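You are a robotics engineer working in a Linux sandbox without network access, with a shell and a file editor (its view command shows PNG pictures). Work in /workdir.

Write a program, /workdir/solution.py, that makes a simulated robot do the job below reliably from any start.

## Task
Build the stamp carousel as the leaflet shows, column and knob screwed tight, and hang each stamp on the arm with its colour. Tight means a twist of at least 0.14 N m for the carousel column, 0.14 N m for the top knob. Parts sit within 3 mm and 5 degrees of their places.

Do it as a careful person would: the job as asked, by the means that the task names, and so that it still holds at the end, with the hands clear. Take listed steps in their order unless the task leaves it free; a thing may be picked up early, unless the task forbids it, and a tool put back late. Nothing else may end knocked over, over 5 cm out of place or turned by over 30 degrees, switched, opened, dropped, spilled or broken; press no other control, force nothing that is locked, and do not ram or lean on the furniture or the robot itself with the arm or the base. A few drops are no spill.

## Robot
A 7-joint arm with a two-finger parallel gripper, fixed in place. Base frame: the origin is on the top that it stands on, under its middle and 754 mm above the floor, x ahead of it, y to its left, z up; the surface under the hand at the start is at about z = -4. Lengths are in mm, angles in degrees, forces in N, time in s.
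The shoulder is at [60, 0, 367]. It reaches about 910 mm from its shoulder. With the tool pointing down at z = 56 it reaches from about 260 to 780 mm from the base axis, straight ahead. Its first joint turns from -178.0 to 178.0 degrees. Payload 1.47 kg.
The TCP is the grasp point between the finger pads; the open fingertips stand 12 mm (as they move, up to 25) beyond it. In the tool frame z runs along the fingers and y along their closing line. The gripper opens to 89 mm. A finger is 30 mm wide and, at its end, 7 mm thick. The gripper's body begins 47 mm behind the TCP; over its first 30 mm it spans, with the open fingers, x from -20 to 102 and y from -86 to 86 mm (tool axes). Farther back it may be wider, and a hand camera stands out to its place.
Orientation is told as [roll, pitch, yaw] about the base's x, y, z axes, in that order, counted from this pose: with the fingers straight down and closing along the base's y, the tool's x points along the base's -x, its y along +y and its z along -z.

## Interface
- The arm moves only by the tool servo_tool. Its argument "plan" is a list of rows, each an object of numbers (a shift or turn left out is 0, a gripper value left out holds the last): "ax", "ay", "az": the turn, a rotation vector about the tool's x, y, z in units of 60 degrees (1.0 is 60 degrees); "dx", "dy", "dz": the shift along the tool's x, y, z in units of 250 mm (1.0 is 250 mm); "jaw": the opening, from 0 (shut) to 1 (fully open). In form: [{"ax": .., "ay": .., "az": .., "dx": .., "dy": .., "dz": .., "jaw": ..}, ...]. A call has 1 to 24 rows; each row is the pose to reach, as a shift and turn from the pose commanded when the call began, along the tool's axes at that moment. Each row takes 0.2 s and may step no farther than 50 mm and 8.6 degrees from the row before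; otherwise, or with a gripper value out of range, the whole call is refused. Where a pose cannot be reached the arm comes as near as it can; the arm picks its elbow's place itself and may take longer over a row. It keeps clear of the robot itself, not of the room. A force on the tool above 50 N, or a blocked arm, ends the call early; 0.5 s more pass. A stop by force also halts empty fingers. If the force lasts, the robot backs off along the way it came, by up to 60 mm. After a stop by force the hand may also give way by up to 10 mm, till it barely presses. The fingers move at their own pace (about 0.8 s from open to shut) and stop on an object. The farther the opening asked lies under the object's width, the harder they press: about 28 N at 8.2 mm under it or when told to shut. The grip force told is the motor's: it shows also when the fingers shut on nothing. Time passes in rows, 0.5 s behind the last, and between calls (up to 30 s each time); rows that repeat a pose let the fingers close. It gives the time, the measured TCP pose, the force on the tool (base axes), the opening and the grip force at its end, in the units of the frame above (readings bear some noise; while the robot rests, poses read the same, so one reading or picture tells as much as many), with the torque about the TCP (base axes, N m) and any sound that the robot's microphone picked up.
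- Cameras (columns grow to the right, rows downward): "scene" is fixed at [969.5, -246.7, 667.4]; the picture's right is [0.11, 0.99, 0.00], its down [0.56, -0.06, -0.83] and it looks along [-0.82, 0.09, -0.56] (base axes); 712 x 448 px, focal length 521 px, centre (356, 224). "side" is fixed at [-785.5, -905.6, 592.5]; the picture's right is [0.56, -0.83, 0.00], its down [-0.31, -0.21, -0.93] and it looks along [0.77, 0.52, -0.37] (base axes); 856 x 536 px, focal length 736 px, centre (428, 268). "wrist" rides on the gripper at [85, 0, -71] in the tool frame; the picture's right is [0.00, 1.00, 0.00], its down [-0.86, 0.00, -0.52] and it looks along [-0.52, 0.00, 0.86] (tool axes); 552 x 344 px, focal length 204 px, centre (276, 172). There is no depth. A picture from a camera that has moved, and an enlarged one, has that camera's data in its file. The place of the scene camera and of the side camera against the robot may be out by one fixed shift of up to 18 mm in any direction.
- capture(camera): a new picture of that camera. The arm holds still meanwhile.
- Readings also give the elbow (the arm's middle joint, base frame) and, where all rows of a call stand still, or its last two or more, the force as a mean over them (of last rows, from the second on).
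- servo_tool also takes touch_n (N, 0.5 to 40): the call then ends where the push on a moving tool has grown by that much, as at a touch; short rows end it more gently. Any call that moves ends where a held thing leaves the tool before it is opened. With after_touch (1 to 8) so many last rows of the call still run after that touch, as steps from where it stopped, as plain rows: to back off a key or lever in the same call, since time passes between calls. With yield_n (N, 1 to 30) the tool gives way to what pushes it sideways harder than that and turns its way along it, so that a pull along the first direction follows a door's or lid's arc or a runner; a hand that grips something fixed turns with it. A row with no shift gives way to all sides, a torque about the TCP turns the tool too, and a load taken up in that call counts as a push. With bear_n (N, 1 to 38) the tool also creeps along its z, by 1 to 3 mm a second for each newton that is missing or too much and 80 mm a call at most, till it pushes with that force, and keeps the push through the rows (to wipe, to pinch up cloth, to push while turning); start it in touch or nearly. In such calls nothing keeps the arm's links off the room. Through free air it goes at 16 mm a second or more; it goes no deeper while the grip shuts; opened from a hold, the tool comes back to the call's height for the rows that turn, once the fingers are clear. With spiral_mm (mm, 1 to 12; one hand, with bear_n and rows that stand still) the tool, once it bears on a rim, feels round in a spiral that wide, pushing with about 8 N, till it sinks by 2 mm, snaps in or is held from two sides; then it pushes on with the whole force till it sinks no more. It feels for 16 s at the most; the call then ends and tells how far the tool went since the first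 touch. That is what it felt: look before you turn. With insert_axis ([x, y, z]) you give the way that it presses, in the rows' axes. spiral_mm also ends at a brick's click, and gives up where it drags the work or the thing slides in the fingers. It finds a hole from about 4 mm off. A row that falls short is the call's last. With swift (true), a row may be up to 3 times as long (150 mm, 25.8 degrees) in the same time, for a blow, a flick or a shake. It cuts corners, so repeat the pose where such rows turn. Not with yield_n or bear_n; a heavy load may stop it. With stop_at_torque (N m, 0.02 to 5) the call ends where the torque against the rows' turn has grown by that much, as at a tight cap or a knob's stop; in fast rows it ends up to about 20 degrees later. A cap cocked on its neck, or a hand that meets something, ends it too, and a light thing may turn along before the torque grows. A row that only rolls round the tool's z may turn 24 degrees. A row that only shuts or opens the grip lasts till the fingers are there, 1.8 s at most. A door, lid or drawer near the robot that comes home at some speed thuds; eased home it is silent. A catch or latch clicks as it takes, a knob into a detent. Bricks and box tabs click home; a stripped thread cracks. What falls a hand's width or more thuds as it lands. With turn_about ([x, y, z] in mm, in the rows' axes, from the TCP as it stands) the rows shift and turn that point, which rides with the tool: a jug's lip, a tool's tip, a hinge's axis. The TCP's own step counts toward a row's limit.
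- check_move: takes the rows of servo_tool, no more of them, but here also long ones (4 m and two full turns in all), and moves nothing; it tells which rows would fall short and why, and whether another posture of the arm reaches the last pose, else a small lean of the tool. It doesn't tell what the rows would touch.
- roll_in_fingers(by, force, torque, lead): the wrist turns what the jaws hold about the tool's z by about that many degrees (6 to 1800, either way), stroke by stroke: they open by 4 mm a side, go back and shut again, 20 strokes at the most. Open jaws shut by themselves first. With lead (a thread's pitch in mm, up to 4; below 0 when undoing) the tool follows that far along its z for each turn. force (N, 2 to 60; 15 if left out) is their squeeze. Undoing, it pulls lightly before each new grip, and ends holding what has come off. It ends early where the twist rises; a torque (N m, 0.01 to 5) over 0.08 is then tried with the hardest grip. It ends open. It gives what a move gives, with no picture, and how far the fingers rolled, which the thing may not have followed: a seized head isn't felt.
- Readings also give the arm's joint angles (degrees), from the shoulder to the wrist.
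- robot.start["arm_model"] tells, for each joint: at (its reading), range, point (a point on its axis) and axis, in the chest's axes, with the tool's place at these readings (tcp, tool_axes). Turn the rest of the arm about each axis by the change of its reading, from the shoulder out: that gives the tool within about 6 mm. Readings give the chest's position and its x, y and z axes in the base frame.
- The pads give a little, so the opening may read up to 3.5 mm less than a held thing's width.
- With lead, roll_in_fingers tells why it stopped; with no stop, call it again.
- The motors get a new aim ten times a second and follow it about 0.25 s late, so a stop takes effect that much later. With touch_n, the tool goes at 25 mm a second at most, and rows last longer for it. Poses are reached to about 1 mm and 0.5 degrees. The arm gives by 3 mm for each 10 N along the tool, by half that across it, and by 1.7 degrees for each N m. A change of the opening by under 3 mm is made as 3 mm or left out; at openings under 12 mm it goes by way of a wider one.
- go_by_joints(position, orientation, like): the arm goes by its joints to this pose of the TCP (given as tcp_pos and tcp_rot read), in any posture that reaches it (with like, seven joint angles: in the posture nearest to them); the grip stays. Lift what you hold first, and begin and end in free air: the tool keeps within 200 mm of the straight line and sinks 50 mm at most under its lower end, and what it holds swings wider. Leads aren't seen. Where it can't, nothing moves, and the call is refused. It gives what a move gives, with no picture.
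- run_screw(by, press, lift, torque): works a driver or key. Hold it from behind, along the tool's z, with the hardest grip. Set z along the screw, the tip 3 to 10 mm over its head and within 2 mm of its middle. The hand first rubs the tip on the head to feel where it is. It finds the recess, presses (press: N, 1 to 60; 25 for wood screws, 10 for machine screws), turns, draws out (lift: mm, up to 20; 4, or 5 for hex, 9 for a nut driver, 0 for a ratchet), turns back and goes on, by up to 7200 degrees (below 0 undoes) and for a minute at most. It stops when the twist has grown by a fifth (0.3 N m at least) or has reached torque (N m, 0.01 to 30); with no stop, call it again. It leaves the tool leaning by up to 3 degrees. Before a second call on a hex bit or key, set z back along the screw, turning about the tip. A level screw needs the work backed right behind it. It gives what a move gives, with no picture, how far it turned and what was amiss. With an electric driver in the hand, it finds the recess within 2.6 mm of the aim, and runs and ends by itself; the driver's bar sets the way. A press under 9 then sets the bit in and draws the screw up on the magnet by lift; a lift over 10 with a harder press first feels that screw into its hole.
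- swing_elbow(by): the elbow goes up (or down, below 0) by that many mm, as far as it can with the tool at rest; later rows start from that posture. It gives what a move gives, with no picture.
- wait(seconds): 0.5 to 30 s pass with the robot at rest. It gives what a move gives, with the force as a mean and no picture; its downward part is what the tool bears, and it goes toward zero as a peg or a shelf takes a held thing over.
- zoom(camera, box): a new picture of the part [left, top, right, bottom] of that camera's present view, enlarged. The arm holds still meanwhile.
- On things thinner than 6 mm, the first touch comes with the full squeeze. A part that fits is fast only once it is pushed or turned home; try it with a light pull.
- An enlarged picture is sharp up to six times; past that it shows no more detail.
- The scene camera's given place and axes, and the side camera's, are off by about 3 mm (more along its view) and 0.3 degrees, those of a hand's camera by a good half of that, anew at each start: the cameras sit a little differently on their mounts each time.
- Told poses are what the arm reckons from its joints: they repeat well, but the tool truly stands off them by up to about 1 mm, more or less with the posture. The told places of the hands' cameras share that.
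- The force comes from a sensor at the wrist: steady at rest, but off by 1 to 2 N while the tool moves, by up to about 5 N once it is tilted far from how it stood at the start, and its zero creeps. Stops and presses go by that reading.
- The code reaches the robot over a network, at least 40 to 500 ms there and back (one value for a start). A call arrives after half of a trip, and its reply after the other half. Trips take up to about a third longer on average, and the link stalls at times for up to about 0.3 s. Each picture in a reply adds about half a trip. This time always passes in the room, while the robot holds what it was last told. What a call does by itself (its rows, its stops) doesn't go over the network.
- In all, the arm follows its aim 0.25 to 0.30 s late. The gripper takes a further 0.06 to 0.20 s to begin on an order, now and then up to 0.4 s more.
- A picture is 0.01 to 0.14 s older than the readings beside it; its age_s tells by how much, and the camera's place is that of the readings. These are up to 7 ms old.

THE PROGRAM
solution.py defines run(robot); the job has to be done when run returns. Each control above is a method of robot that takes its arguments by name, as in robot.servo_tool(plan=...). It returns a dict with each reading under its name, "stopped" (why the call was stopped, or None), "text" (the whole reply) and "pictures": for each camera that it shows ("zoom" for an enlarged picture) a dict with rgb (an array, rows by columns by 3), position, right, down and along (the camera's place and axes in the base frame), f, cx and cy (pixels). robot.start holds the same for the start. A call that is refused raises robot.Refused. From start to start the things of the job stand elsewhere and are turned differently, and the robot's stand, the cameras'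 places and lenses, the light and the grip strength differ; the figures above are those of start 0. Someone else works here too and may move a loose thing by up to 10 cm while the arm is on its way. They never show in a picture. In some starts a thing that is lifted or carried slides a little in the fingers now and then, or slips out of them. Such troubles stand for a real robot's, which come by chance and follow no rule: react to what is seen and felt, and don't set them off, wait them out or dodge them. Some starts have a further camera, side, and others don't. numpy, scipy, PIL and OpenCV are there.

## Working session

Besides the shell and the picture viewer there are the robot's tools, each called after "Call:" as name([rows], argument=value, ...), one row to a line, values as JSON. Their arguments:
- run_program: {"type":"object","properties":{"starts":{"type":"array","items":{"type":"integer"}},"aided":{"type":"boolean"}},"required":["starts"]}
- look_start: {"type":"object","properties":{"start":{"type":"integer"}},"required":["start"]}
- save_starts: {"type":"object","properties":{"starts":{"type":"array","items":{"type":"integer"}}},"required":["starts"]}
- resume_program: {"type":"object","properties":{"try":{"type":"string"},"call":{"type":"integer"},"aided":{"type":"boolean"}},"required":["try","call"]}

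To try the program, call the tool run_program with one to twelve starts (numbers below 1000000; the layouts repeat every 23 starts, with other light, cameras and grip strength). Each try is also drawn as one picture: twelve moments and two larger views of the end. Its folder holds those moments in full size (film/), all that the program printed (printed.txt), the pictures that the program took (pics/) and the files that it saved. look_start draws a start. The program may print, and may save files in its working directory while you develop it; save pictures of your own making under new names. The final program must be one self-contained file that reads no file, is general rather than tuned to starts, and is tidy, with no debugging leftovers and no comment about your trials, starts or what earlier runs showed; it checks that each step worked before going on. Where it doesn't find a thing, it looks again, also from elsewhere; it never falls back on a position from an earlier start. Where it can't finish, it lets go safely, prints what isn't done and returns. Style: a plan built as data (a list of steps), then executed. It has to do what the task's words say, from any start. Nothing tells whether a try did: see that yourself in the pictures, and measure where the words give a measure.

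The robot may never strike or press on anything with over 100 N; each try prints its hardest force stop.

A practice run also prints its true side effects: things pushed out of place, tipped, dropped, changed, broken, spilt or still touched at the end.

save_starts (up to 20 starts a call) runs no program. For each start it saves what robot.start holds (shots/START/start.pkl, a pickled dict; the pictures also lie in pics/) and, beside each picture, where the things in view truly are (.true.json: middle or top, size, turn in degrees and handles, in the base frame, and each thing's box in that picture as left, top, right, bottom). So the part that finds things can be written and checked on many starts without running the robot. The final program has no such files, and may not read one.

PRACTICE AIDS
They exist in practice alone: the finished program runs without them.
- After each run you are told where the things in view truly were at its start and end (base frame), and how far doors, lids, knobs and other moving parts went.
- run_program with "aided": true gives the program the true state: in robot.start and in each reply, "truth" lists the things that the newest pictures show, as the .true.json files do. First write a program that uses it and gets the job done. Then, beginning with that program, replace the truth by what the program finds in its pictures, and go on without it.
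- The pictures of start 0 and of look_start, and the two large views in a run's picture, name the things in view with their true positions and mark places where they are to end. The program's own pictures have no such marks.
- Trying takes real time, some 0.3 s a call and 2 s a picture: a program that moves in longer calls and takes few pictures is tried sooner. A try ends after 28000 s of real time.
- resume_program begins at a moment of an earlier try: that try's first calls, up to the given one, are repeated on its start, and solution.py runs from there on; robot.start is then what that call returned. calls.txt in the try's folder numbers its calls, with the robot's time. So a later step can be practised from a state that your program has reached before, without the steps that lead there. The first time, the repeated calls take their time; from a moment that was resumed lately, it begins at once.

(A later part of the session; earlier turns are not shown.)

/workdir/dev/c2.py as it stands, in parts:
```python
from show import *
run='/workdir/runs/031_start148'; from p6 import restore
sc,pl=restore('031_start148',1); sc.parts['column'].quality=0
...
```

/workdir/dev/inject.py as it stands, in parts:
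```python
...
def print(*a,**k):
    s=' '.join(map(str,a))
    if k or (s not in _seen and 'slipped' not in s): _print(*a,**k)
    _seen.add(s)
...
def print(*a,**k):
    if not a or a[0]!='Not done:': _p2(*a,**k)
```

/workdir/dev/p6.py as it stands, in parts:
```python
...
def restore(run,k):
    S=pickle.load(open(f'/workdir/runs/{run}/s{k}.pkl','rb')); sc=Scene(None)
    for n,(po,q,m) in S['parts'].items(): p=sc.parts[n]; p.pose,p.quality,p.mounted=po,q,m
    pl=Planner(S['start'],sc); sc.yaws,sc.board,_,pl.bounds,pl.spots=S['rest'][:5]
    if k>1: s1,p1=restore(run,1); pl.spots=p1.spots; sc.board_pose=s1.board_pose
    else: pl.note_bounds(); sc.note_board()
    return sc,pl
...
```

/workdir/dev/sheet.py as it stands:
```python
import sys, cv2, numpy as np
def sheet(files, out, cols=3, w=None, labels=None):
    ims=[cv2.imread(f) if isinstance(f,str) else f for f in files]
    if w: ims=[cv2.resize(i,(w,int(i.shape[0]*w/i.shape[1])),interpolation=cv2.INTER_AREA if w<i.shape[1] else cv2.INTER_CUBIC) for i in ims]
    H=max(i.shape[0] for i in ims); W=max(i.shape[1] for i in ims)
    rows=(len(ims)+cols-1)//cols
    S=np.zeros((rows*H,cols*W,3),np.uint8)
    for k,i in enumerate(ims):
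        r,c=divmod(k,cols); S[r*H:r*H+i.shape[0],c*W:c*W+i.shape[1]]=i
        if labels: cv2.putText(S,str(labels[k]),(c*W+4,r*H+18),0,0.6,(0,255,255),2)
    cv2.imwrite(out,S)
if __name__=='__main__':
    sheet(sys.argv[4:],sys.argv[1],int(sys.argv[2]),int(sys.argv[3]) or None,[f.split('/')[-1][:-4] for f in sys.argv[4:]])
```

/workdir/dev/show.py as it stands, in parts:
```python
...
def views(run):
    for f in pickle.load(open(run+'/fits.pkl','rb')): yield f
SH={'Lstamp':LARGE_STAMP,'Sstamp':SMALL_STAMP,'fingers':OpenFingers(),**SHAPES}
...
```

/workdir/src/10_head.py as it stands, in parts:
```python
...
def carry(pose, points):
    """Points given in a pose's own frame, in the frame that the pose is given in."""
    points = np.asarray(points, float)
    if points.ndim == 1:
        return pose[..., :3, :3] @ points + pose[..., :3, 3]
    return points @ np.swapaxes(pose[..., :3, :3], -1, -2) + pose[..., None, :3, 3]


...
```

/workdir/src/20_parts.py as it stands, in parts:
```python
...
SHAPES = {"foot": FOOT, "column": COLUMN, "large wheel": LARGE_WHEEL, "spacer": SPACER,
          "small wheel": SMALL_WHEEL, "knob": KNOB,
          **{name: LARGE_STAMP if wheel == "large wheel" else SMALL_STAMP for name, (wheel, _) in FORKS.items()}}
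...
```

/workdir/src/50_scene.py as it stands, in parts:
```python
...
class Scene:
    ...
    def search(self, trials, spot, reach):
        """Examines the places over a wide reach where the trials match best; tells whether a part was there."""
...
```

```bash
cd /workdir; cat src/60_planner.py
```

```text
# ---------------------------------------------------------------- choosing grips and routes

CRUISE = 315.0        # over the desk: the lowest point of hand and load on the way from place to place
LOOKOUT_HEIGHT = 440.0
RISES = (255, 110)    # the same where they leave the vertical over a place
LIFT = 24.0           # by which a part is taken off the desk or its peg
DRAW = 110.0          # by which it is drawn out from under something
LEANS = (0, 10, -10, 20, -20, 30, -30, 35, -35, 40, -40, 45, -45, -50, -55)
ALL_ROUND = spin(np.arange(0, 360, 15))
SWIVELS = (0, 25, -25, 50, -50, 75, -75)
OPENING = 14.0        # how much wider than a part the fingers open
FIRST_TURN = 100.0    # that starts a thread
STROKE = 175.0        # of the wrist between two grips on a thread


def holds_for(shape, lean):
    """Poses of the tool in the frame of the part that it grips, from all round."""
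    headings = np.arange(0, 360, 90 if shape.seat else 15)
    shift = shape.grip_shift * np.clip(lean / 35, -1, 1)
    return pose_at(shape.grip_height * UP) @ hand_axes(headings, lean) @ pose_at((-shift, 0, -fingertip(shape.width)))


def holds_for_fallen(shape, pose, leans, at=None, rolls=(0,), headings=(0, 180)):
    """The same for a part that has fallen over: the fingers' lowest corner reaches under its axis, near the ground.

    They take it at that height on its axis. The hand leans along its heading and rolls across it.
    """
    at = at or shape.handle
    centre = carry(pose, at * UP)
    height = min(centre[2] - carry(pose, shape.cloud)[:, 2].min(), np.interp(at, shape.heights, shape.radii) + 1)
    headings = np.add(bearing(-pose[:3, 2]), headings if tilt_of(pose) < 150 else range(0, 360, 30))
    holds = []
    for heading, lean, roll in grid(headings, leans, rolls):
        frame = pose_at(centre, heading * UP) @ pose_at(turn=(roll, 0, 0))
        width = shape.width_in(inv(pose) @ frame @ FINGERS_DOWN)
        depth = height - max(4.5, 3 + (width / 2 + OPENING) * np.sin(np.radians(abs(roll))))
        corner = np.array([15 * np.clip(lean / 20, -1, 1), 0, fingertip(width)])
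        holds.append(inv(pose) @ frame @ pose_at(-depth * UP) @ hand_axes(0, lean) @ pose_at(-corner))
    return np.array(holds)


def way_in(name):
    """The poses by which a part comes to its place, in the frame of that place."""
    if name in FORKS:
        outside = 21 + SHAPES[name].radius
        return pose_at([(outside, 0, 16), (0, 0, 16), (0, 0, 12)])
    if name in THREAD_LENGTH:
        turns = spin(np.linspace(0, -FIRST_TURN, 4)[[0, 0, 1, 2, 3]])
        return shifted(turns, np.outer(THREAD_LENGTH[name] + np.array([12, 0, 0, 0, 0]), UP))
    return pose_at([(0, 0, COLUMN_TOP - STACK[name] + 10), (0, 0, 0)])


def way_down(grips):
    """The tool's poses by which open fingers come down to these grips."""
    closing = grips[..., :3, 1]
    return np.stack([shifted(grips, 60 * unit(UP - closing * closing[..., 2:])), grips], -3)


def way_up(part, grips):
    """The tool's poses by which a part is lifted; one that lies under the robot's plate is also drawn out."""
    points, aside = part.cloud[:, :2], np.zeros(3)
    depths = np.c_[points - PLATE[0, :2], PLATE[1, :2] - points] + 12
    depths = depths[depths.min(1) > 0].max(0, initial=0)
    aside[depths.argmin() % 2] = depths.min() * np.sign(depths.argmin() - 1.5)
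    return shifted(grips[..., None, :, :], [LIFT * UP, LIFT * UP + aside][:1 + depths.any()])


@dataclass
class Route:
    """The tool's poses from high over a place down to the work and up again."""

    cost: float = np.inf
    hold: np.ndarray = None
    poses: np.ndarray = None
    joints: np.ndarray = None  # at the first pose
    shortcut: tuple = ()       # the tool's poses on a low way that stands in for the first two

    def work_at(self, grip):
        """The poses of the work, moved along with its grip."""
        return shifted(grip, (self.poses[2:-2] - self.poses[3])[:, :3, 3])


def cheapest(routes):
    return min(routes, key=lambda route: route.cost, default=Route())


def cheap(routes):
    """The few routes that are about as good as the best."""
    routes = sorted(routes, key=lambda route: route.cost)
    return [route for route in routes[:4] if route.cost < routes[0].cost + 3]


class Planner:
    def __init__(self, start, scene):
        self.chain, self.scene = Chain(start), scene
        self.axis = self.chain.shoulder * (1, 1, 0)
        self.bounds = self.spots = None  # of the known ground, and places on it
        self.shunned = []  # postures from which the present step has failed
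        plate = np.concatenate([grid(np.linspace(*PLATE[:, 0], across), np.linspace(*PLATE[:, 1], along), PLATE[1:, 2])
                                for across, along in ((5, 70), (60, 5))])
        trunk = self.axis + circle(70, np.arange(110, 440, 20)[:, None], np.arange(0, 360, 15)).reshape(-1, 3)
        self.body = np.r_[plate, trunk]

    def start_afresh(self):
        self.shunned, self.chain.daring = [], 0

    def note_bounds(self):
        """The room is known to be free over the ground that the parts and the robot stand on."""
        ground = np.concatenate([self.body, *(part.cloud for part in self.scene.known())])
        self.bounds = ConvexHull(ground[:, :2]).equations
        middles = np.array([part.middle for part in self.scene.known()])
        lanes = np.concatenate(np.linspace(middles, self.scene.foot.middle, 6))
        spots = np.r_[middles, np.concatenate(np.linspace(lanes, self.axis, 7)[1:4])]
        self.spots = np.unique((spots * (1, 1, 0) / 30).round() * 30, axis=0)

    def lookout(self, azimuth, radius, lean):
        """A high pose to look from."""
        pose = shifted(hand_axes(azimuth, lean), self.axis + circle(radius, LOOKOUT_HEIGHT, azimuth))
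        return self.postures(pose[None, None])[0]

    def lookouts_over(self, point):
        way = (point - self.axis)[:2]
        routes = [self.lookout(np.clip(bearing(way) + aside, -135, 105), np.clip(norm(way), 380, 540), -20)
                  for aside in (0, 22, -22, 45, -45)]
        return [route for route in routes if np.isfinite(route.cost)]

    def lookouts(self, parts):
        """Where to look for the parts from, and whether to look thoroughly there."""
        for part in parts:
            if part.pose is not None and not part.quality:
                yield from zip(self.lookouts_over(part.middle), (False, True, True))
        for azimuth in range(-105, 71, 35):
            yield self.lookout(azimuth, 430, -30), False
        for azimuth in range(88, -130, -35):
            yield self.lookout(azimuth, 530, -30), True
        for azimuth in range(-130, 106, 39):
            yield self.lookout(azimuth, 380, -12), True

    def postures(self, paths, carousel=None, joints=None):
        """For each path the arm's least awkward way to follow it, starting from joints if they are given."""
        if not len(paths):
            return []
        if joints is None:
            goals = np.repeat(paths, len(SWIVELS), 0)
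            first, worst = self.chain.solve(goals[:, 0], swivel=np.tile(SWIVELS, len(paths)))
        else:
            goals, first, worst = paths, np.tile(joints, (len(paths), 1)), np.zeros(len(paths))
        joints = first.copy()
        for k in range(1, goals.shape[1]):
            left = np.isfinite(worst)
            if left.any():
                joints[left], cost = self.chain.advance(goals[left, k], joints[left])
                worst[left] = np.maximum(worst[left], cost + self.forearm_crowding(joints[left], carousel))
        for joints in self.shunned:
            alike = abs(first - joints) < (20, 20, 20, 20, 30, 30, 40)
            worst += 2 * alike[:, :6].all(1) + 2 * alike.all(1)
        picks = worst.reshape(len(paths), -1).argmin(1) + np.arange(0, len(goals), len(goals) // len(paths))
        return [Route(worst[k], None, goals[k], first[k]) for k in picks]

    def cost_from(self, joints, route):
        """How awkward a route is from another posture than its own."""
        return self.postures(route.poses[None], self.obstacles(())[0], joints)[0].cost

    def obstacles(self, but, ahead=()):
        """Points on all but the parts named: on the carousel, with the parts in ahead on it, and on the rest."""
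        carousel, rest = [np.zeros((0, 3))], [self.body]
        for part in self.scene.known():
            cloud = carry(self.scene.place_of(part.name), part.shape.cloud) if part.name in ahead else part.cloud
            if part.name not in but:
                (carousel if part.mounted or part.name in ("foot", *ahead) else rest).append(cloud)
        return np.concatenate(carousel), np.concatenate(rest)

    @staticmethod
    def clearance(poses, boxes, points, limit=20):
        """For each row of poses how near the boxes that ride on them come to the points."""
        nearest = np.full(len(poses), float(limit))
        low, high = boxes[:, 0].min(0) - limit, boxes[:, 1].max(0) + limit
        for k, row in enumerate(poses):
            swept = carry(row, grid(*np.c_[low, high])).reshape(-1, 3)
            local = carry(inv(row), points[np.all((points > swept.min(0)) & (points < swept.max(0)), 1)])
            local = local[np.all((local > low) & (local < high), -1)][:, None]
            nearest[k] = norm(local - np.clip(local, boxes[:, 0], boxes[:, 1]), axis=-1).min(initial=limit)
        return nearest

    def overreach(self, points):
        """Grows as points lie out over unknown ground, low enough to meet something there."""
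        heights = points[..., 2] - self.scene.level
        beyond = np.max(points[..., :2] @ self.bounds[:, :2].T + self.bounds[:, 2], -1)
        risk = np.maximum((beyond - 15 - 0.15 * heights) / 15, (beyond - 10 - 0.5 * heights) / 5)
        return np.maximum(risk, 0) * (heights < 290)

    def forearm_crowding(self, joints, carousel):
        """Grows as the forearm comes near the carousel or reaches out over unknown ground."""
        elbow, wrist = self.chain.forward(joints)[1][:, 3:5].swapaxes(0, 1)
        room = (length_to_segment(carousel[::4, None], elbow, wrist).min(0, initial=999) - 65) / 30
        overreach = self.overreach(np.linspace(elbow, wrist, 5) - 35 * UP).max(0)
        return np.where(room > 0, 4 * np.clip(1 - room, 0, 1) ** 2 + overreach, np.inf)

    def crowding(self, part, holds, paths, obstacles):
        """The same for the hand and its load, which meets the carousel in the middle of its path."""
        if not len(paths):
            return np.zeros(0)
        steps = np.linspace(0, 1, 7)[1:, None, None]
        tools = (paths[:, :-1, None] + steps * np.diff(paths, axis=1)[:, :, None]).reshape(len(paths), -1, 4, 4)
        loads, shape, (carousel, rest) = tools @ inv(holds)[:, None], part.shape, obstacles
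        width = shape.width_in(holds[0])
        boxes = np.r_[hand_boxes(width + OPENING), finger_boxes(width)[::4]]
        corners = np.concatenate([grid(*box.T) for box in boxes])
        floors, corners = self.scene.level + np.maximum(norm(corners, axis=1) / 10 - 4, 1.5), carry(tools, corners)
        hand = self.clearance(tools, boxes, np.r_[carousel, rest, self.scene.board])
        load = np.minimum(self.clearance(loads, shape.boxes, rest),
                          self.clearance(np.r_["1", loads[:, :6], loads[:, -6:]], shape.boxes, carousel))
        cost = 8 * (1 - hand / 20) ** 4 + 12 * (1 - load / 20) ** 6 + self.overreach(corners).max((1, 2))
        return np.where((hand > 1.5) & np.all(corners[..., 2] > floors, (1, 2)), cost, np.inf)

    def routes(self, part, holds, works, ahead=(), moving=()):
        """A route for each hold, given the tool's poses at the work."""
        obstacles, routes = self.obstacles((part.name, *moving), ahead), [Route() for _ in holds]
        floor = self.scene.level + np.maximum(holds[:, 2, 3], 30)
        for toll, rise in enumerate(RISES):
            above = works[:, [0, -1]].copy()
            above[..., 2, 3] = np.maximum(above[..., 2, 3] + 20, (floor + rise)[:, None])
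            outward = (carry(above, (0, 0, -200)) - self.axis) * (1, 1, 0)
            top = shifted(above, unit(outward) * np.clip(norm(outward, axis=-1, keepdims=True), 380, 530) - outward)
            top[..., 2, 3] = (floor + CRUISE)[:, None]
            paths = np.concatenate([top[:, :1], above[:, :1], works, above[:, 1:], top[:, 1:]], 1)
            left = np.flatnonzero((tilt_of(works[:, 0]) > 110) & [route.cost > 4 for route in routes])
            costs = self.crowding(part, holds[left], paths[left], obstacles) + 1.5 * toll
            left, costs = left[np.isfinite(costs)], costs[np.isfinite(costs)]
            for k, cost, route in zip(left, costs, self.postures(paths[left], obstacles[0])):
                routes[k] = cheapest([routes[k], Route(route.cost + cost, holds[k], route.poses, route.joints)])
        return routes

    def to_grip(self, part, holds, ahead=()):
        grips = part.pose @ holds
        return self.routes(part, holds, np.concatenate([way_down(grips), way_up(part, grips)], 1), ahead)

    def to_draw_out(self, part, holds):
        """Routes on which the fingers come in and go out low, under what is over the part."""
        grips = part.pose @ holds
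        back = -DRAW * unit(grips[:, :3, 2] * (1, 1, 0))
        works = [shifted(grips, shift) for shift in (back + 15 * UP, 0 * UP, 8 * UP, back + 15 * UP)]
        return self.routes(part, holds, np.stack(works, 1))

    def to_place(self, part, holds, ahead=()):
        return self.routes(part, holds, self.scene.place_of(part.name) @ way_in(part.name) @ holds[:, None], ahead)

    def low_way(self, part, hold, start, end, points):
        """The tool's poses straight from start to over end, rising only as hand and load must to clear the points."""
        way, floor = between(start, end, np.linspace(0, 1, 7)), self.scene.level + hold[2, 3]
        height = np.clip(start[2, 3], floor + LIFT, floor + RISES[0])
        for pose, onward in itertools.pairwise(way):
            leg = between(pose, onward, np.linspace(0, 1, 5))[None]
            for height in np.arange(height, floor + RISES[0] + 35, 35):
                leg[..., 2, 3] = height
                if (self.clearance(leg @ inv(hold), part.shape.boxes, points) > 15
                        and self.clearance(leg, hand_boxes(part.shape.width), points) > 12):
                    break
            pose[2, 3] = height
        way[-1, 2, 3] = max(height, end[2, 3])
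        return way

    def with_shortcuts(self, part, leads, routes, joints=None):
        """The routes with shortcuts that go on from the tool's ways in leads."""
        if not routes:
            return []
        carousel, rest = self.obstacles([part.name])
        points = np.r_[carousel, rest, self.scene.board]
        holds, works = np.array([route.hold for route in routes]), np.array([route.poses[2:] for route in routes])
        ways = np.array([self.low_way(part, *ends, points) for ends in zip(holds, leads[:, -1], works[:, 0])])
        costs = self.crowding(part, holds, ways, (carousel[:0], points)) + (ways - leads[:, -1:])[..., 2, 3].mean(1) / 60
        arms = self.postures(np.concatenate([leads, ways, works], 1), carousel, joints)
        return [Route(route.cost + arm.cost + cost, route.hold, route.poses, arm.joints, (*way,))
                if cost < 10 and np.isfinite(arm.cost) else Route()
                for route, way, cost, arm in zip(routes, ways, costs, arms)]

    def to_deliver(self, part, hold):
        """The routes by which a part in the fingers goes to its place; a round one may arrive turned any way."""
        turns = ALL_ROUND[:1] if part.shape.seat else ALL_ROUND
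        return self.to_place(part, turns @ hold) if part.shape.by_handle(hold) else []

    def to_carry(self, part, hold, tool, joints):
        """The best of them that has a shortcut from this pose and posture."""
        routes = cheap(self.to_deliver(part, hold))
        return cheapest(self.with_shortcuts(part, np.tile(tool, (len(routes), 1, 1, 1)), routes, joints))

    def to_fetch_for_shortcut(self, part, route):
        """Of the grips with the lean of a route, the one from which the part has the best shortcut."""
        holds = ALL_ROUND[::6 if part.shape.seat else 1] @ route.hold
        takes, places = self.to_grip(part, holds), self.to_place(part, holds)
        pairs = zip(takes, places) if part.shape.seat else itertools.product(takes, cheap(places))
        pairs = [(take, place) for take, place in pairs if take.cost + place.cost < route.cost + 3]
        leads = np.array([take.poses[:-2] for take, _ in pairs])
        onward = self.with_shortcuts(part, leads, [place for _, place in pairs])
        best = cheapest(Route(take.cost + way.cost, take.hold, take.poses, way.joints)
                        for (take, _), way in zip(pairs, onward))
        return best if np.isfinite(best.cost) else route

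    def over_leans(self, part, routes_for):
        """The best of the routes that holds of any lean have, upright ones first."""
        best = Route()
        for lean in LEANS:
            toll = abs(lean) / 12
            if best.cost < toll + 2.5:
                break
            route = cheapest(routes_for(holds_for(part.shape, lean)))
            route.cost += toll
            best = cheapest([best, route])
        return best

    def to_take(self, part):
        """The best route to a grip that brings a part to its place, or else nearer to that."""
        if tilt_of(part.pose) < 60:
            if part.shape.seat:
                self.choose_yaw()
            route = self.to_fetch(part)
            return self.to_fetch_for_shortcut(part, route) if np.isfinite(route.cost) else self.to_shift(part)
        if part.shape is SPACER:
            ends = part.pose, SPACER.end_for_end(part.pose)
            part.pose = min(ends, key=lambda pose: self.to_pick_up(replace(part, pose=pose)).cost)
        return self.to_pick_up(part)

    def to_pick_up(self, part):
        """The best route to a fallen part: from beyond its handle, so that it can be stood up, or else any way."""
        shape, best = part.shape, Route()
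        styles = ({}, {"at": 8, "rolls": span(shape.radius, shape.radius)},
                  {"rolls": (-shape.width / 2, shape.width / 2)}, {"at": shape.height / 2, "headings": (90, 270)})
        styles = styles[:1 if tilt_of(part.pose) > 150 else 3 + (shape.height < FULL_GAP)]
        ways = (self.to_grip, span(55, 5)), (self.to_draw_out, (-69, -60, -50, 50))
        for toll, ((routes_for, leans), style) in enumerate(itertools.product(ways, styles)):
            holds = holds_for_fallen(shape, part.pose, leans, **style)
            for route, slant in zip(routes_for(part, holds), tilt_of(holds @ FINGERS_DOWN)):
                route.cost += toll + (np.clip(slant, 45, 75) if shape.by_handle(holds[0]) else 75) / 3
                best = cheapest([best, route])
            if best.cost < 30:
                break
        return best

    def to_set_down(self, part, hold):
        """The best route to put a load on a free place of the desk: upright, or else ready to be stood up."""
        shape, around = part.shape, np.concatenate([*self.obstacles([part.name]), self.scene.board])
        spots = self.spots[norm(self.spots - self.axis, axis=1) > 220]
        room = norm((spots[:, None] - around)[..., :2], axis=2).min(1)
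        spots = spots[np.argsort(-room)[:24:2]] + self.scene.level * UP
        options = [(np.eye(4), [hold])]
        if shape.tilts:
            lying = shape.stances([min(shape.tilts, key=lambda tilt: abs(tilt - 90))])[0]
            options += [(lying, [spin(-bearing(hold[:3, 2])) @ hold, holds_for_fallen(shape, lying, [-42])[0]])]
        for stance, holds in options:
            rests = shifted(spin(np.arange(0, 360, 20)) @ stance, spots[:, None]).reshape(-1, 4, 4)
            rests = rests[self.clearance(rests[:, None], shape.boxes, around) > 10]
            visits = [self.routes(part, np.tile(hold, (len(rests), 1, 1)), way_down(rests @ hold)) for hold in holds]
            costs = np.sum([[route.cost for route in routes] for routes in visits], 0)
            if np.isfinite(costs).any():
                return visits[0][costs.argmin()]
        return Route()

    def to_fetch(self, part, ahead=()):
        """The best route to a grip with which the part also goes to its place."""
        def routes_for(holds):
            onward = np.array([route.cost for route in self.to_place(part, holds, ahead)])
            if np.isinf(onward.min()):
                return [Route()]
            routes = self.to_grip(part, holds, ahead)
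            for route, cost in zip(routes, onward):
                route.cost += cost if part.shape.seat else onward.min()
            return routes
        return self.over_leans(part, routes_for)

    def to_shift(self, part):
        """The best route to any grip on a part; a hanging stamp is taken above its fork."""
        rise = STAMP_HANGS_AT + 7 - part.shape.grip_height if part.mounted else 0
        return self.over_leans(part, lambda holds: self.to_grip(part, raised(ALL_ROUND @ holds[0], rise)))

    def to_turn(self, part):
        """The best route to turn a part on its thread, at a height that suits the whole thread."""
        holds = holds_for(part.shape, 0)
        if part.shape is COLUMN:
            holds[:, 2, 3] = COLUMN.height + THREAD_LENGTH["column"] + 2 - PALM
        else:
            holds = raised(holds, -2)
        grips = self.scene.place_of(part.name) @ holds
        strokes = grips[:, None] @ spin(np.linspace(0, STROKE, 7)[1:])
        return cheapest(self.routes(part, holds, np.concatenate([way_down(grips), strokes], 1)))

    def to_push_round(self, wheel, angle):
        """The best route to turn a wheel with the open fingers astride one of its forks."""
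        stamps = [name for name in FORKS if FORKS[name][0] == wheel.name]
        stamp, axis = self.scene.parts[stamps[0]], self.scene.foot.pose
        play = np.degrees((wheel.shape.width + OPENING - FORK_WIDTH) / 2 / (wheel.shape.seat + 2))
        turns = axis @ spin(np.linspace(0, angle + np.copysign(play, angle), 7)[1:]) @ inv(axis)
        places = np.array([self.scene.place_of(name) for name in stamps])

        def routes_for(holds):
            holds = np.tile(raised(holds[::len(holds) // 2], -7), (len(places), 1, 1))
            grips = np.repeat(places, 2, 0) @ holds
            works = np.concatenate([way_down(grips), turns @ grips[:, None]], 1)
            return self.routes(stamp, holds, works, moving=(wheel.name, *stamps))
        return self.over_leans(stamp, routes_for)

    def best_turn(self, name, route_for, enough):
        """How far a wheel on the column has to turn for a route to be easy enough."""
        scene, costs, yaw = self.scene, {}, self.scene.yaws[name]
        for angle in (0, 45, -45, -90, 90):
            toll = 1 + self.to_push_round(scene.parts[name], angle).cost / 4 if angle else 0
            scene.set_yaw(name, yaw + angle)
            costs[angle] = toll + route_for().cost
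            scene.set_yaw(name, yaw)
            if costs[angle] < enough:
                break
        return min(costs, key=costs.get)

    def turn_to_hang(self, stamp):
        """The turn that brings a stamp's fork within reach."""
        return self.best_turn(FORKS[stamp.name][0], lambda: self.over_leans(stamp, partial(self.to_place, stamp)), 7)

    def turn_to_free(self, part):
        """The turn of the large wheel that makes room over a part that has fallen beside the foot."""
        if not self.scene.parts["large wheel"].mounted or norm((part.middle - self.scene.foot.middle)[:2]) > 115:
            return 0
        return self.best_turn("large wheel", lambda: self.to_take(part), 40)

    def choose_yaw(self):
        """Turns the places of the loose wheels by the quarter turns that make them easiest to bring there.

        No arm of the large wheel is to point at the robot, and the small wheel had best lie as the large one does.
        """
        scene, costs = self.scene, {}
        loose = [wheel for wheel in ARM_COLOURS if not scene.parts[wheel].mounted]
        bound = "large wheel" not in loose
        yaw = scene.yaws["large wheel"] if bound else bearing(scene.foot.middle - self.axis) + 45
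        for turn in (0, 90, -90, 180):
            scene.yaws.update(dict.fromkeys(loose, yaw + turn))
            routes = [self.to_fetch(scene.parts[wheel], ORDER[:ORDER.index(wheel)]) for wheel in loose]
            costs[yaw + turn] = bound * abs(turn) / 10 + routes[0].cost + sum(min(route.cost, 20) for route in routes[1:])
        scene.yaws.update(dict.fromkeys(loose, min(costs, key=costs.get)))
        P('YAW', {round(k): round(v) if v < 999 else v for k, v in costs.items()})  #DEV
```

```bash
cd /workdir/dev; python show.py 035_start158 397:1 431:1 453:1
```

```text
(no output)
```

View /workdir/dev/a.png

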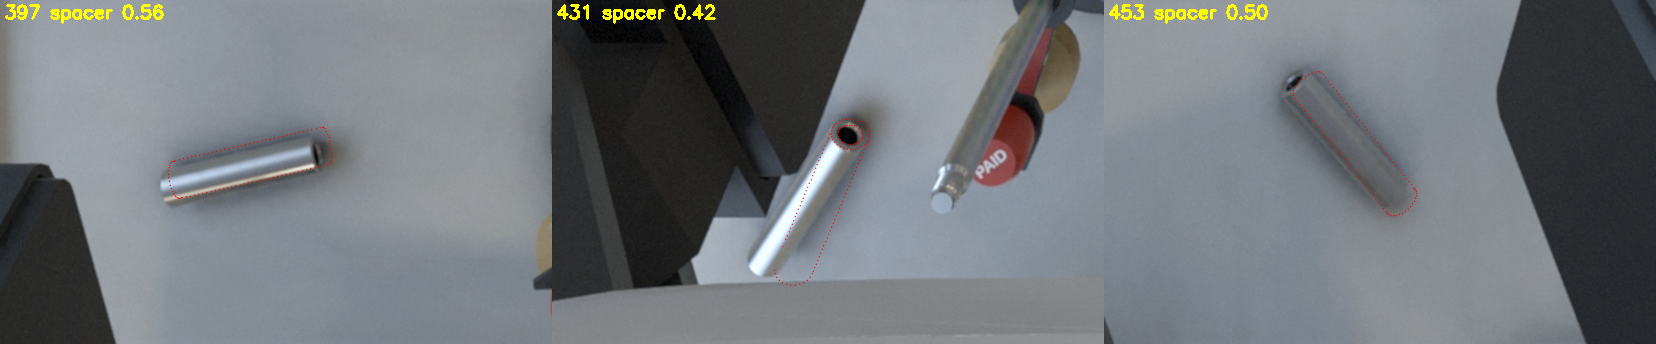

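```bash
cd /workdir; ./ll 035_start158 "INJECT spacer" 45 110 | sed 's/ F .*//'; cd dev; python show.py 035_start158 396 398 402
```

```text
INJECT spacer [303 34 275.93]
#390 [303,34,314]
TROUBLE the spacer slipped out of the fingers
STEP slide on spacer
#391 [276,335,382]
#392 [276,335,382]
#393 go_by [436,53,439]
examine spacer [432. 47. -7.] 16
fit #396 spacer q 0.33 [431 38 -6.7] tilt 0.1 yaw 0.0 E [167 -143 27] tt 90
fit #396 spacer q 0.44 [487. 41 1. ] tilt 90 yaw 176 E [187 -138 -1.1] tt 90
examine spacer [266. 165. -7.] 16
fit #397 spacer q 0.12 [277. 150 -7.2] tilt 0.0 yaw 0.0 E [13 -31 26] tt 90
fit #397 spacer q 0.56 [282. 143 0.5] tilt 89 yaw 111 E [4.9 -4.6 -1.3] tt 90
examine spacer [376. 319. 5.] 16
fit #399 spacer q 0.12 [375 321 5.3] tilt 0.0 yaw 0.0 E [111 139 39] tt 90
#400 go_by [388,189,439]
examine spacer [430. 165. -7.] 16
fit #403 spacer q 0.34 [426 154 -9.4] tilt 0.1 yaw 0.0 E [162 -27 24] tt 90
fit #403 spacer q 0.28 [444 190 1.2] tilt 90 yaw -91 E [179 -27 -0.8] tt 90
examine spacer [428. 143. -7.] 16
fit #404 spacer q 0.36 [426 154 -10. ] tilt 0.1 yaw 0.0 E [162 -27 24. ] tt 90
fit #404 spacer q 0.31 [418 170 1.6] tilt 90 yaw -88 E [155 -47 -0.4] tt 90
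examine spacer [297. 315. 5.] 16
fit #406 spacer q 0.12 [298 314 6.1] tilt 0.1 yaw -0.0 E [34 132 40] tt 90
examine spacer [246. 313. 5.] 16
fit #408 spacer q 0.16 [247 311 4.2] tilt 0.1 yaw 0.0 E [-16 129 38] tt 90
examine spacer [508. 147. -7.] 16
fit #410 spacer q 0.21 [508 146 -6.6] tilt 0.1 yaw -0.0 E [244 -35 27] tt 90
fit #410 spacer q 0.31 [519 201. 0.9] tilt 90 yaw -90 E [255 -17. -1.1] tt 90
examine spacer [462. 217. -7.] 16
fit #411 spacer q 0.38 [459. 212 -8.1] tilt 0.1 yaw 0.0 E [195. 30 25] tt 90
fit #411 spacer q 0.42 [462 169 0.6] tilt 90 yaw 91 E [197 23 -1.4] tt 90
#412 go_by [428,-90,439]
examine spacer [434. 19. -7.] 16
fit #415 spacer q 0.21 [431. 21 -5.8] tilt 0.0 yaw -0.0 E [167. -160 28] tt 90
fit #415 spacer q 0.21 [398 17 1.1] tilt 90 yaw 29 E [165 -147 -0.9] tt 90
examine spacer [428. 159. -7.] 16
fit #416 spacer q 0.35 [423 146 -7.4] tilt 0.0 yaw 0.0 E [159 -35 26] tt 90
fit #416 spacer q 0.57 [416 124 1.1] tilt 90 yaw 75 E [161 -23. -0.9] tt 90
examine spacer [440. 333. 5.] 16
fit #418 spacer q 0.35 [442 337 6.6] tilt 0.1 yaw 0.0 E [178 155 40] tt 90
examine spacer [503. -51. -7.] 16
fit #420 spacer q 0.51 [499 -48 -8.1] tilt 0.2 yaw 0.0 E [235 -230 25] tt 90
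fit #420 spacer q 0.49 [503 -99. 1. ] tilt 89 yaw 94 E [237 -245 -0.9] tt 90
examine spacer [639. -41. -7.] 16
```

View /workdir/dev/a.png

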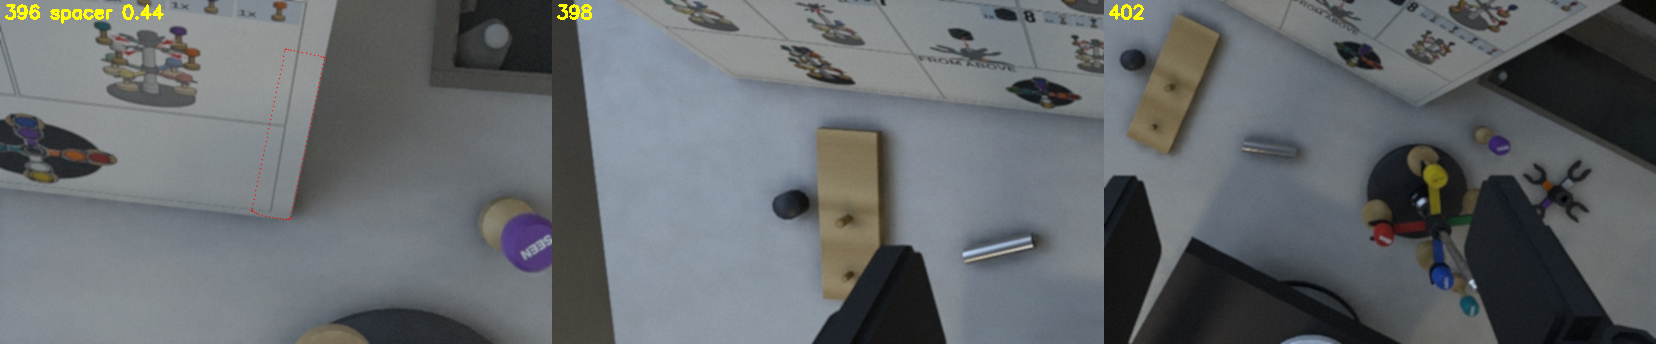

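```bash
cd /workdir; ls dev | tr '\n' ' '; cat dev/p6.py; cat dev/v.py | head -30; cat dev/ed.py; grep -l "picture_for\|\.blank" dev/*.py
```

```text
a.png a.txt b.png b.txt base0.py c1.py c2.py cal.pkl col.pkl drop.py e.py ed.py exp1.py exp10.py exp2.py exp3.py exp4.py exp5.py exp6.py exp7.py exp8.py exp9.py f1.py h1.py h2.py h3.py h4.py hooks.py ik1.py ik2.py inject.py k1.pkl k1.py k2.py k3.py k4.py kin0.py lf.py o1.txt o2.txt p1.py p10.py p2.py p3.py p4.py p5.py p6.py p7.py p8.py p9.py q1.py q2.py q3.py refit.py scene_0.png scene_12.png sheet.py show.py side_0.png side_12.png src_025 src_028 src_030 src_032 st.py t1.py t10.py t11.py t12.py t2.py t20.py t21.py t3.py t4.py t5.py t6.py t7.py t8.py t9.py t_cal.py util.py v.py wrist_0.png wrist_12.png from p1 import *
def restore(run,k):
    S=pickle.load(open(f'/workdir/runs/{run}/s{k}.pkl','rb')); sc=Scene(None)
    for n,(po,q,m) in S['parts'].items(): p=sc.parts[n]; p.pose,p.quality,p.mounted=po,q,m
    pl=Planner(S['start'],sc); sc.yaws,sc.board,_,pl.bounds,pl.spots=S['rest'][:5]
    if k>1: s1,p1=restore(run,1); pl.spots=p1.spots; sc.board_pose=s1.board_pose
    else: pl.note_bounds(); sc.note_board()
    return sc,pl
if __name__=='__main__':
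    sc,pl=restore('027_start39',11); p=sc.parts['knob']
    oa=Chain.advance
    def adv(s,g,j):
        o,c=oa(s,g,j); k=c.argmin(); print(len(g),np.isfinite(c).sum(),g[k,:3,3],j[k].round(),o[k].round(),c[k].round(1)); return o,c
    Chain.advance=adv
    print(pl.to_turn(p).cost)
import sys,glob,pickle,time
sys.path.insert(0,'/workdir/dev')
from sheet import sheet
import numpy as np
def P(*a): pass
np.set_printoptions(precision=2,suppress=True,linewidth=170)
exec(compile(''.join(open(f).read() for f in sorted(glob.glob('/workdir/src/*.py'))),'sol','exec'))
RUNS={int(f.split('start')[1].split('/')[0]):f for f in sorted(glob.glob('/workdir/runs/011_start*/views.pkl'))}
def data(i):
    out,tr,st=pickle.load(open(RUNS[i],'rb'))
    class R: start=st
    mount=inv(Arm(R).pose)@camera_pose(st['pictures']['wrist'])
    return out,tr,st,mount
def shape_of(t):
    n=t['name']
    if 'stamp' in n: return LARGE_STAMP if t['size'][0]>30 else SMALL_STAMP
    for k in SHAPES:
        if k in n: return SHAPES[k]
def pose_of(t):
    return pose_at(t['centre'][:2]+[t['foot_top_z'][0]],t['yaw']*UP)
def draw(view,shape,pose,s=None,others=(),up=1,crop=None):
    im=cv2.resize(view.image.astype(np.uint8)[:,:,::-1],None,fx=up,fy=up,interpolation=cv2.INTER_CUBIC).copy()
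    _,px,n,sh=view.edges(shape,pose,others,2)
    for p in px: cv2.circle(im,tuple(((p+.5)*up-.5).round().astype(int).tolist()),0 if up<2 else 1,(0,0,255),-1)
    if s is not None and s.pixels is not None:
        for p in s.pixels: cv2.circle(im,tuple(((p+.5)*up-.5).round().astype(int).tolist()),0 if up<2 else 1,(0,255,0),-1)
    if crop and len(px):
        lo=np.maximum((px.min(0)-crop)*up,0).astype(int); hi=((px.max(0)+crop)*up).astype(int); im=im[lo[1]:hi[1],lo[0]:hi[0]]
    return im
def sub(p,*pairs):
    import glob
    p=glob.glob('/workdir/src/%s*'%p)[0] if p[0].isdigit() else p
    s=open(p).read()
    for a,b in zip(pairs[::2],pairs[1::2]):
        if isinstance(a,tuple):
            i=s.index(a[0]); j=s.index(a[1],i+1) if a[1] else len(s); s=s[:i]+b+s[j:]
        else:
            assert s.count(a)==1,(p,a,s.count(a))
            s=s.replace(a,b)
    open(p,'w').write(s)
```

```bash
cd /workdir; cat src/30_robot.py
```

```text
# ---------------------------------------------------------------- the robot

FULL_GAP = 89.0
PALM = 46.0  # behind the TCP
GIVE = np.array([0.15, 0.15, 0.3])  # of the arm with the fingers down, in mm for each newton
FINGERS_DOWN = pose_at(turn=(180, 0, 0))  # with the camera toward +x
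ZERO_ORIENTATION = np.diag([-1.0, 1.0, -1.0])
PLATE = np.array([(-142, -135, 50), (142, 218, 102)], float)  # lower and upper corner of the arm's base plate
POLE = np.array([-100.0, 170.0])
CAMERA_BOX = np.array([(77, -18, -99), (110, 18, -66)])


def fingertip(gap):
    """How far the fingertips stand beyond the TCP at this opening."""
    return 25 - (gap - 14) ** 2 / 433


def hand_axes(heading, lean):
    """Fingers down with the camera toward the heading; the hand leans toward the camera by lean."""
    return spin(heading) @ pose_at(turn=np.multiply.outer(lean, (0, 1, 0))) @ FINGERS_DOWN


def finger_boxes(gap):
    """Lower and upper corners of boxes that hold the fingers and the palm."""
    half, tip = gap / 2, fingertip(gap)
    finger = np.array([[(-16, half, tip - 40), (16, half + 7, tip)],
                       [(-9, half, tip - 45), (9, half + 14, tip - 7)],
                       [(-16, half, -PALM), (16, half + 20, tip - 35)],
                       [(-7, half, -65 - 0.3 * gap), (7, 55 + 0.36 * gap, tip - 47)]])
    return np.concatenate([finger, np.sort(finger * (1, -1, 1), axis=1), [[(-25, -51, -83), (25, 51, -PALM)]]])


def hand_boxes(gap):
    """The same for the whole hand with its camera and the wrist."""
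    return np.concatenate([finger_boxes(gap),
                           [[(-37, -51, -150), (37, 51, -83)], [(-48, -55, -290), (48, 55, -150)],
                            [(-55, -19, -125), (-28, 19, -83)], [(30, -8, -125), (85, 8, -88)], CAMERA_BOX]])


class OpenFingers:
    """The edges of the fully open fingers that the hand camera sees against the background."""

    middle, height, seat = np.zeros(3), 35, 0
    EDGES = np.array([[(-11, 44.4, 12.3), (11, 44.4, 12.3)], [(-14.5, 44.4, -22), (-14.5, 44.4, 9)],
                      [(16, 51.4, -6), (16, 51.4, 8)]])

    def outline(self, eye, pitch):
        start, end = np.r_[self.EDGES, self.EDGES * (1, -1, 1)].swapaxes(0, 1)
        points = start + np.multiply.outer(shares(40, pitch), end - start)
        return points.reshape(-1, 3), np.tile(unit(end - start), (len(points), 1))


def length_to_segment(points, a, b):
    share = np.clip(np.sum((points - a) * (b - a), -1) / np.sum((b - a) ** 2 + 1e-9, -1), 0, 1)
    return norm(points - a - share[..., None] * (b - a), axis=-1)


class Chain:
    """The arm's kinematics, for many postures at once."""

    def __init__(self, start):
        model = start["arm_model"]
        chest = np.array(start["chest position"])
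        self.rest, self.limits = np.array(model["at"]), np.array(model["range"])
        self.points, self.axes = model["point"] + chest, unit(np.array(model["axis"]))
        self.tool = pose_at(model["tcp"] + chest, turn_of(np.array(model["tool_axes"]).T))
        self.shoulder = self.points[0]
        self.daring = 0  # how far postures may cut into the margins that are kept round the robot's body

    def forward(self, joints):
        """Tool poses, and a point and the axis of each joint."""
        link, points, axes = np.eye(4), [], []
        for point, axis, angle in zip(self.points, self.axes, (joints - self.rest).T):
            link = link @ pose_at(point, np.outer(angle, axis)) @ pose_at(-point)
            points.append(carry(link, point))
            axes.append(link[:, :3, :3] @ axis)
        return link @ self.tool, np.stack(points, 1), np.stack(axes, 1)

    def solve(self, goals, joints=None, swivel=None):
        """Postures for the goals, and how awkward each one is.

        They are those nearest to joints, or else those with the third joint at swivel.
        """
        rounds, stages, free = 14, 11, np.ones((len(goals), 7, 1), bool)
        if joints is None:
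            rounds, stages, outward = 35, 1, bearing(goals[:, :3, 3] - self.shoulder)
            joints = np.tile([0.0, -10, 0, 130, 0, 55, 0], (len(goals), 1))
            joints[:, 0], joints[:, 6] = outward, wrapped(outward - yaw_of(goals @ FINGERS_DOWN))
        for left in range(rounds, -1, -1):
            tools, points, axes = self.forward(joints)
            miss = np.c_[(goals - tools)[:, :3, 3] / 5, turn_of(goals @ inv(tools))] / max(1, stages + left - rounds)
            sweep = np.radians(np.cross(axes, tools[:, None, :3, 3] - points)) / 5
            transposed = np.concatenate([sweep, axes], 2) * free
            jacobian = transposed.swapaxes(1, 2)
            wish = np.zeros(joints.shape + (1,))
            if swivel is not None and left > 4:
                wish[:, 2, 0], wish[:, 4, 0] = 0.5 * (swivel - joints[:, 2]), -0.2 * joints[:, 4]
            gain = np.linalg.solve(jacobian @ transposed + 1e-3 * np.eye(6), miss[..., None] - jacobian @ wish)
            step = (wish + transposed @ gain)[..., 0]
            joints = joints + step * 15 / np.maximum(15, abs(step).max(1, keepdims=True))
            folded = joints[:, 3] > self.limits[3, 1] - 2
            joints[folded, 3], free[folded, 3] = self.limits[3, 1] - 2, False
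        return joints, np.where(norm(miss, axis=1) < 0.2, self.awkwardness(joints), np.inf)

    def advance(self, goals, joints):
        """The same for an arm that moves on from joints: it holds its elbow back where that would hit."""
        onward, costs = self.solve(goals, joints)
        stuck = np.isinf(costs)
        if stuck.any():
            onward[stuck], costs[stuck] = self.solve(goals[stuck], joints[stuck], joints[stuck, 2])
        swing = abs(onward - joints)[:, 2]
        return onward, costs + 2 * stuck + np.maximum(swing - 25, 0) / 8

    def awkwardness(self, joints):
        """Grows as a posture nears a joint's end, full stretch or the robot's own body."""
        tools, points, axes = self.forward(joints)
        elbow, wrist, flange = points[:, 3], points[:, 4], points[:, 6]
        elbow_housing = elbow + 30 * (unit(wrist - elbow) - axes[:, 3])
        housing = self.shoulder, self.shoulder + 90 * axes[:, 1]
        play = np.minimum(joints - self.limits[:, 0], self.limits[:, 1] - joints)
        slack = np.c_[(play - (5, 3, 5, 0, 5, 5, 8)) / (25, 20, 25, 8, 90, 25, 35),
                      (646 - norm(wrist - self.shoulder, axis=1)) / 25]
        room = np.c_[(length_to_segment(wrist, *housing) - 132) / 30,
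                     (length_to_segment(flange, *housing) - 135) / 30,
                     (length_to_segment(carry(tools, CAMERA_BOX.mean(0)), *housing) - 90) / 40,
                     (length_to_segment(POLE, self.shoulder[:2], elbow_housing[:, :2]) - 112) / 50,
                     (elbow[:, 2] - 280) / 100,
                     (wrist[:, 2] - 118) / 30]
        twist = (abs(joints[:, 2]) + abs(joints[:, 4])) / 60 + abs(joints[:, 6]) / 200
        cost = 4 * np.sum(np.maximum(1 - np.c_[slack, room], 0) ** 2, 1) + twist
        return np.where((slack.min(1) > 0) & (room.min(1) > -self.daring), cost, np.inf)


class Arm:
    """Moves the robot and keeps its latest readings."""

    def __init__(self, robot):
        self.robot, self.reading = robot, robot.start
        self.aim = self.pose  # the pose last commanded, from which the next rows count
        self.hitch = None     # why the last move ended early

    @property
    def pose(self):
        turn = Rotation.from_euler("xyz", self.reading["tcp_rot"], degrees=True).as_matrix()
        return pose_at(self.reading["tcp_pos"], turn_of(turn @ ZERO_ORIENTATION))

    @property
    def joints(self):
        return np.array(self.reading["joint angles"])

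    @property
    def gap(self):
        return self.reading["finger_gap"]

    @property
    def force(self):
        return np.array(self.reading.get("mean force", self.reading["force"]))

    @property
    def twist(self):
        """The torque that works against a clockwise turn about the vertical."""
        return self.reading["ft_torque"][2]

    @property
    def on_aim(self):
        distance, angle = apart(self.pose, self.aim)
        return distance < 2.5 + 0.8 * norm(self.force) and angle < 1.5 + 0.2 * norm(self.force)

    @staticmethod
    def rows(steps):
        rows = np.c_[steps[:, :3, 3] / 250, unwound_turns(steps) / 60].tolist()
        return [dict(zip(("dx", "dy", "dz", "ax", "ay", "az"), row)) for row in rows]

    def servo(self, steps, **options):
        """Goes through poses given in the frame of the aim; tells whether it got to the last."""
        self.reading = self.robot.servo_tool(plan=self.rows(steps), **options)
        self.aim, self.hitch = self.aim @ steps[-1], self.reading["stopped"]
        if not self.hitch and "out of reach" in self.reading["text"]:
            self.hitch = "the arm fell short of its goal"
        if self.hitch:
            self.aim = self.pose
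            return False
        if not self.on_aim:
            self.rest()
        if norm(self.force) < 2:
            self.aim = between(self.aim, self.pose, 0.35 if self.on_aim else 0.7)
        return True

    def follow(self, path, pace=45, turn_pace=8, **options):
        """Goes straight from pose to pose, so many mm and degrees a row; tells whether it got there."""
        poses = []
        for a, b in itertools.pairwise([self.aim, *path]):
            distance, angle = apart(a, b)
            count = int(max(distance / pace, angle / turn_pace)) + 1
            poses += list(between(a, b, np.arange(1, count + 1) / count))
        while poses:
            steps = inv(self.aim) @ np.array(poses[:24])
            fits = norm(np.diff(unwound_turns(steps), axis=0, prepend=0), axis=1) < turn_pace + 0.5
            steps = steps[np.logical_and.accumulate(fits)]
            if not self.servo(steps, **options):
                return False
            del poses[:len(steps)]
        return True

    def can_follow(self, path):
        return "fall short" not in self.robot.check_move(plan=self.rows(inv(self.aim) @ path))["text"]

    def take_posture(self, goal, joints):
        angles = Rotation.from_matrix(goal[:3, :3] @ ZERO_ORIENTATION).as_euler("xyz", degrees=True)
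        try:
            self.reading = self.robot.go_by_joints(position=goal[:3, 3].tolist(), orientation=angles.tolist(),
                                                   like=joints.tolist())
        except self.robot.Refused:
            self.hitch = None
            return False
        self.aim, self.hitch = self.pose, self.reading["stopped"]
        return not self.hitch

    def set_gap(self, gap):
        self.reading = self.robot.servo_tool(plan=[{"jaw": float(min(1, gap / FULL_GAP))}])

    def roll(self, angle, turn_pace=23, lead=0, **options):
        """Turns clockwise about the tool's own axis; tells whether it turned all the way."""
        angles = np.outer(np.linspace(0, angle, 3)[1:], UP)
        return self.follow(self.aim @ pose_at(angles * lead / 360, angles), turn_pace=turn_pace, **options)

    def bear(self, force):
        """Springs the arm against what the hand touches until that pushes back with this force, or yields."""
        start = self.pose
        for _ in range(5):
            excess = self.force - force
            if norm(excess) < 3 or apart(start, self.pose)[0] > 2:
                return
            self.follow([shifted(self.aim, GIVE * np.clip(excess, -12, 12))], pace=2)

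    def feel_down(self):
        """Feels round on a rim until the load sinks over it, and pushes on downward."""
        self.reading = self.robot.servo_tool(plan=[{}, {}], bear_n=5, spiral_mm=3,
                                             insert_axis=(-self.aim[2, :3]).tolist())
        P('FEEL', self.reading['stopped'], self.reading.get('the tool went since the first touch'))  #DEV
        self.aim = self.pose

    def rest(self):
        self.reading = self.robot.wait(seconds=0.5)
```

```bash
cd /workdir/dev; cat > s1.py <<'E'
from show import *
from p6 import restore
import re,os
CASES=[]
for run in sorted(glob.glob('/workdir/runs/03[1-5]_start*')):
    L=open(run+'/log.txt').read().split('\n'); F=list(views(run)); fitted={f[0] for f in F}
    calls={int(l.split()[0]):l for l in open(run+'/calls.txt')}
    lost=None;cnt=0
    try: sc,pl=restore(os.path.basename(run),1)
    except Exception as e: continue
    for i,l in enumerate(L):
        m=re.search(r'TROUBLE the (.*) slipped out',l)
        if m: lost=m.group(1); cnt=0
        if lost and 'route '+lost in l: lost=None
        m=re.search(r'fit #(\d+) .* E \[(.*?)\] tt (\d+)',l)
        if lost and m and 'examine' in L[i-1] and L[i-1].endswith(' 16'):
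            n=int(m.group(1))
            if n-1 in fitted or 'zoom' not in calls.get(n-1,'') or 'capture' not in calls.get(n-2,''): continue
            f=[f for f in F if f[0]==n][0]
            if SH[f[1]] is not SHAPES[lost] : continue
            cnt+=1
            if cnt>3: continue
            CASES.append(dict(run=run,n=n-1,lost=lost,f=f,board=sc.board_pose,bounds=pl.bounds,mid=carry(f[9],SHAPES[lost].middle)-np.array(m.group(2).split(),float),tt=int(m.group(3))))
print(len(CASES))
pickle.dump(CASES,open('cases.pkl','wb'))
import collections
print(collections.Counter(c['lost'] for c in CASES))
E
sed -i 's/^from p6 import restore/import p6; restore=p6.restore/' s1.py; python s1.py; grep -n "stamp" ../runs/035_start158/printed.txt | head -3; ls ../runs/035_start158/pics | sed -n '20,24p'
```

```text
0
Counter()
014_zoom.png
015_zoom.json
015_zoom.png
016_zoom.json
016_zoom.png
```

```bash
cd /workdir/dev; sed -n 392,398p ../runs/035_start158/calls.txt | cut -c1-100; python -c "
import p6
p6.restore('035_start158',1)" 2>&1 | tail -3
```

```text
392 635.3 s servo_tool
393 638.0 s go_by_joints
394 638.1 s capture
395 638.4 s zoom
396 638.8 s zoom
397 641.7 s zoom
398 642.4 s zoom
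  File "sol", line 919, in note_board
  File "sol", line 934, in settle
TypeError: unsupported operand type(s) for -: 'float' and 'NoneType'
```

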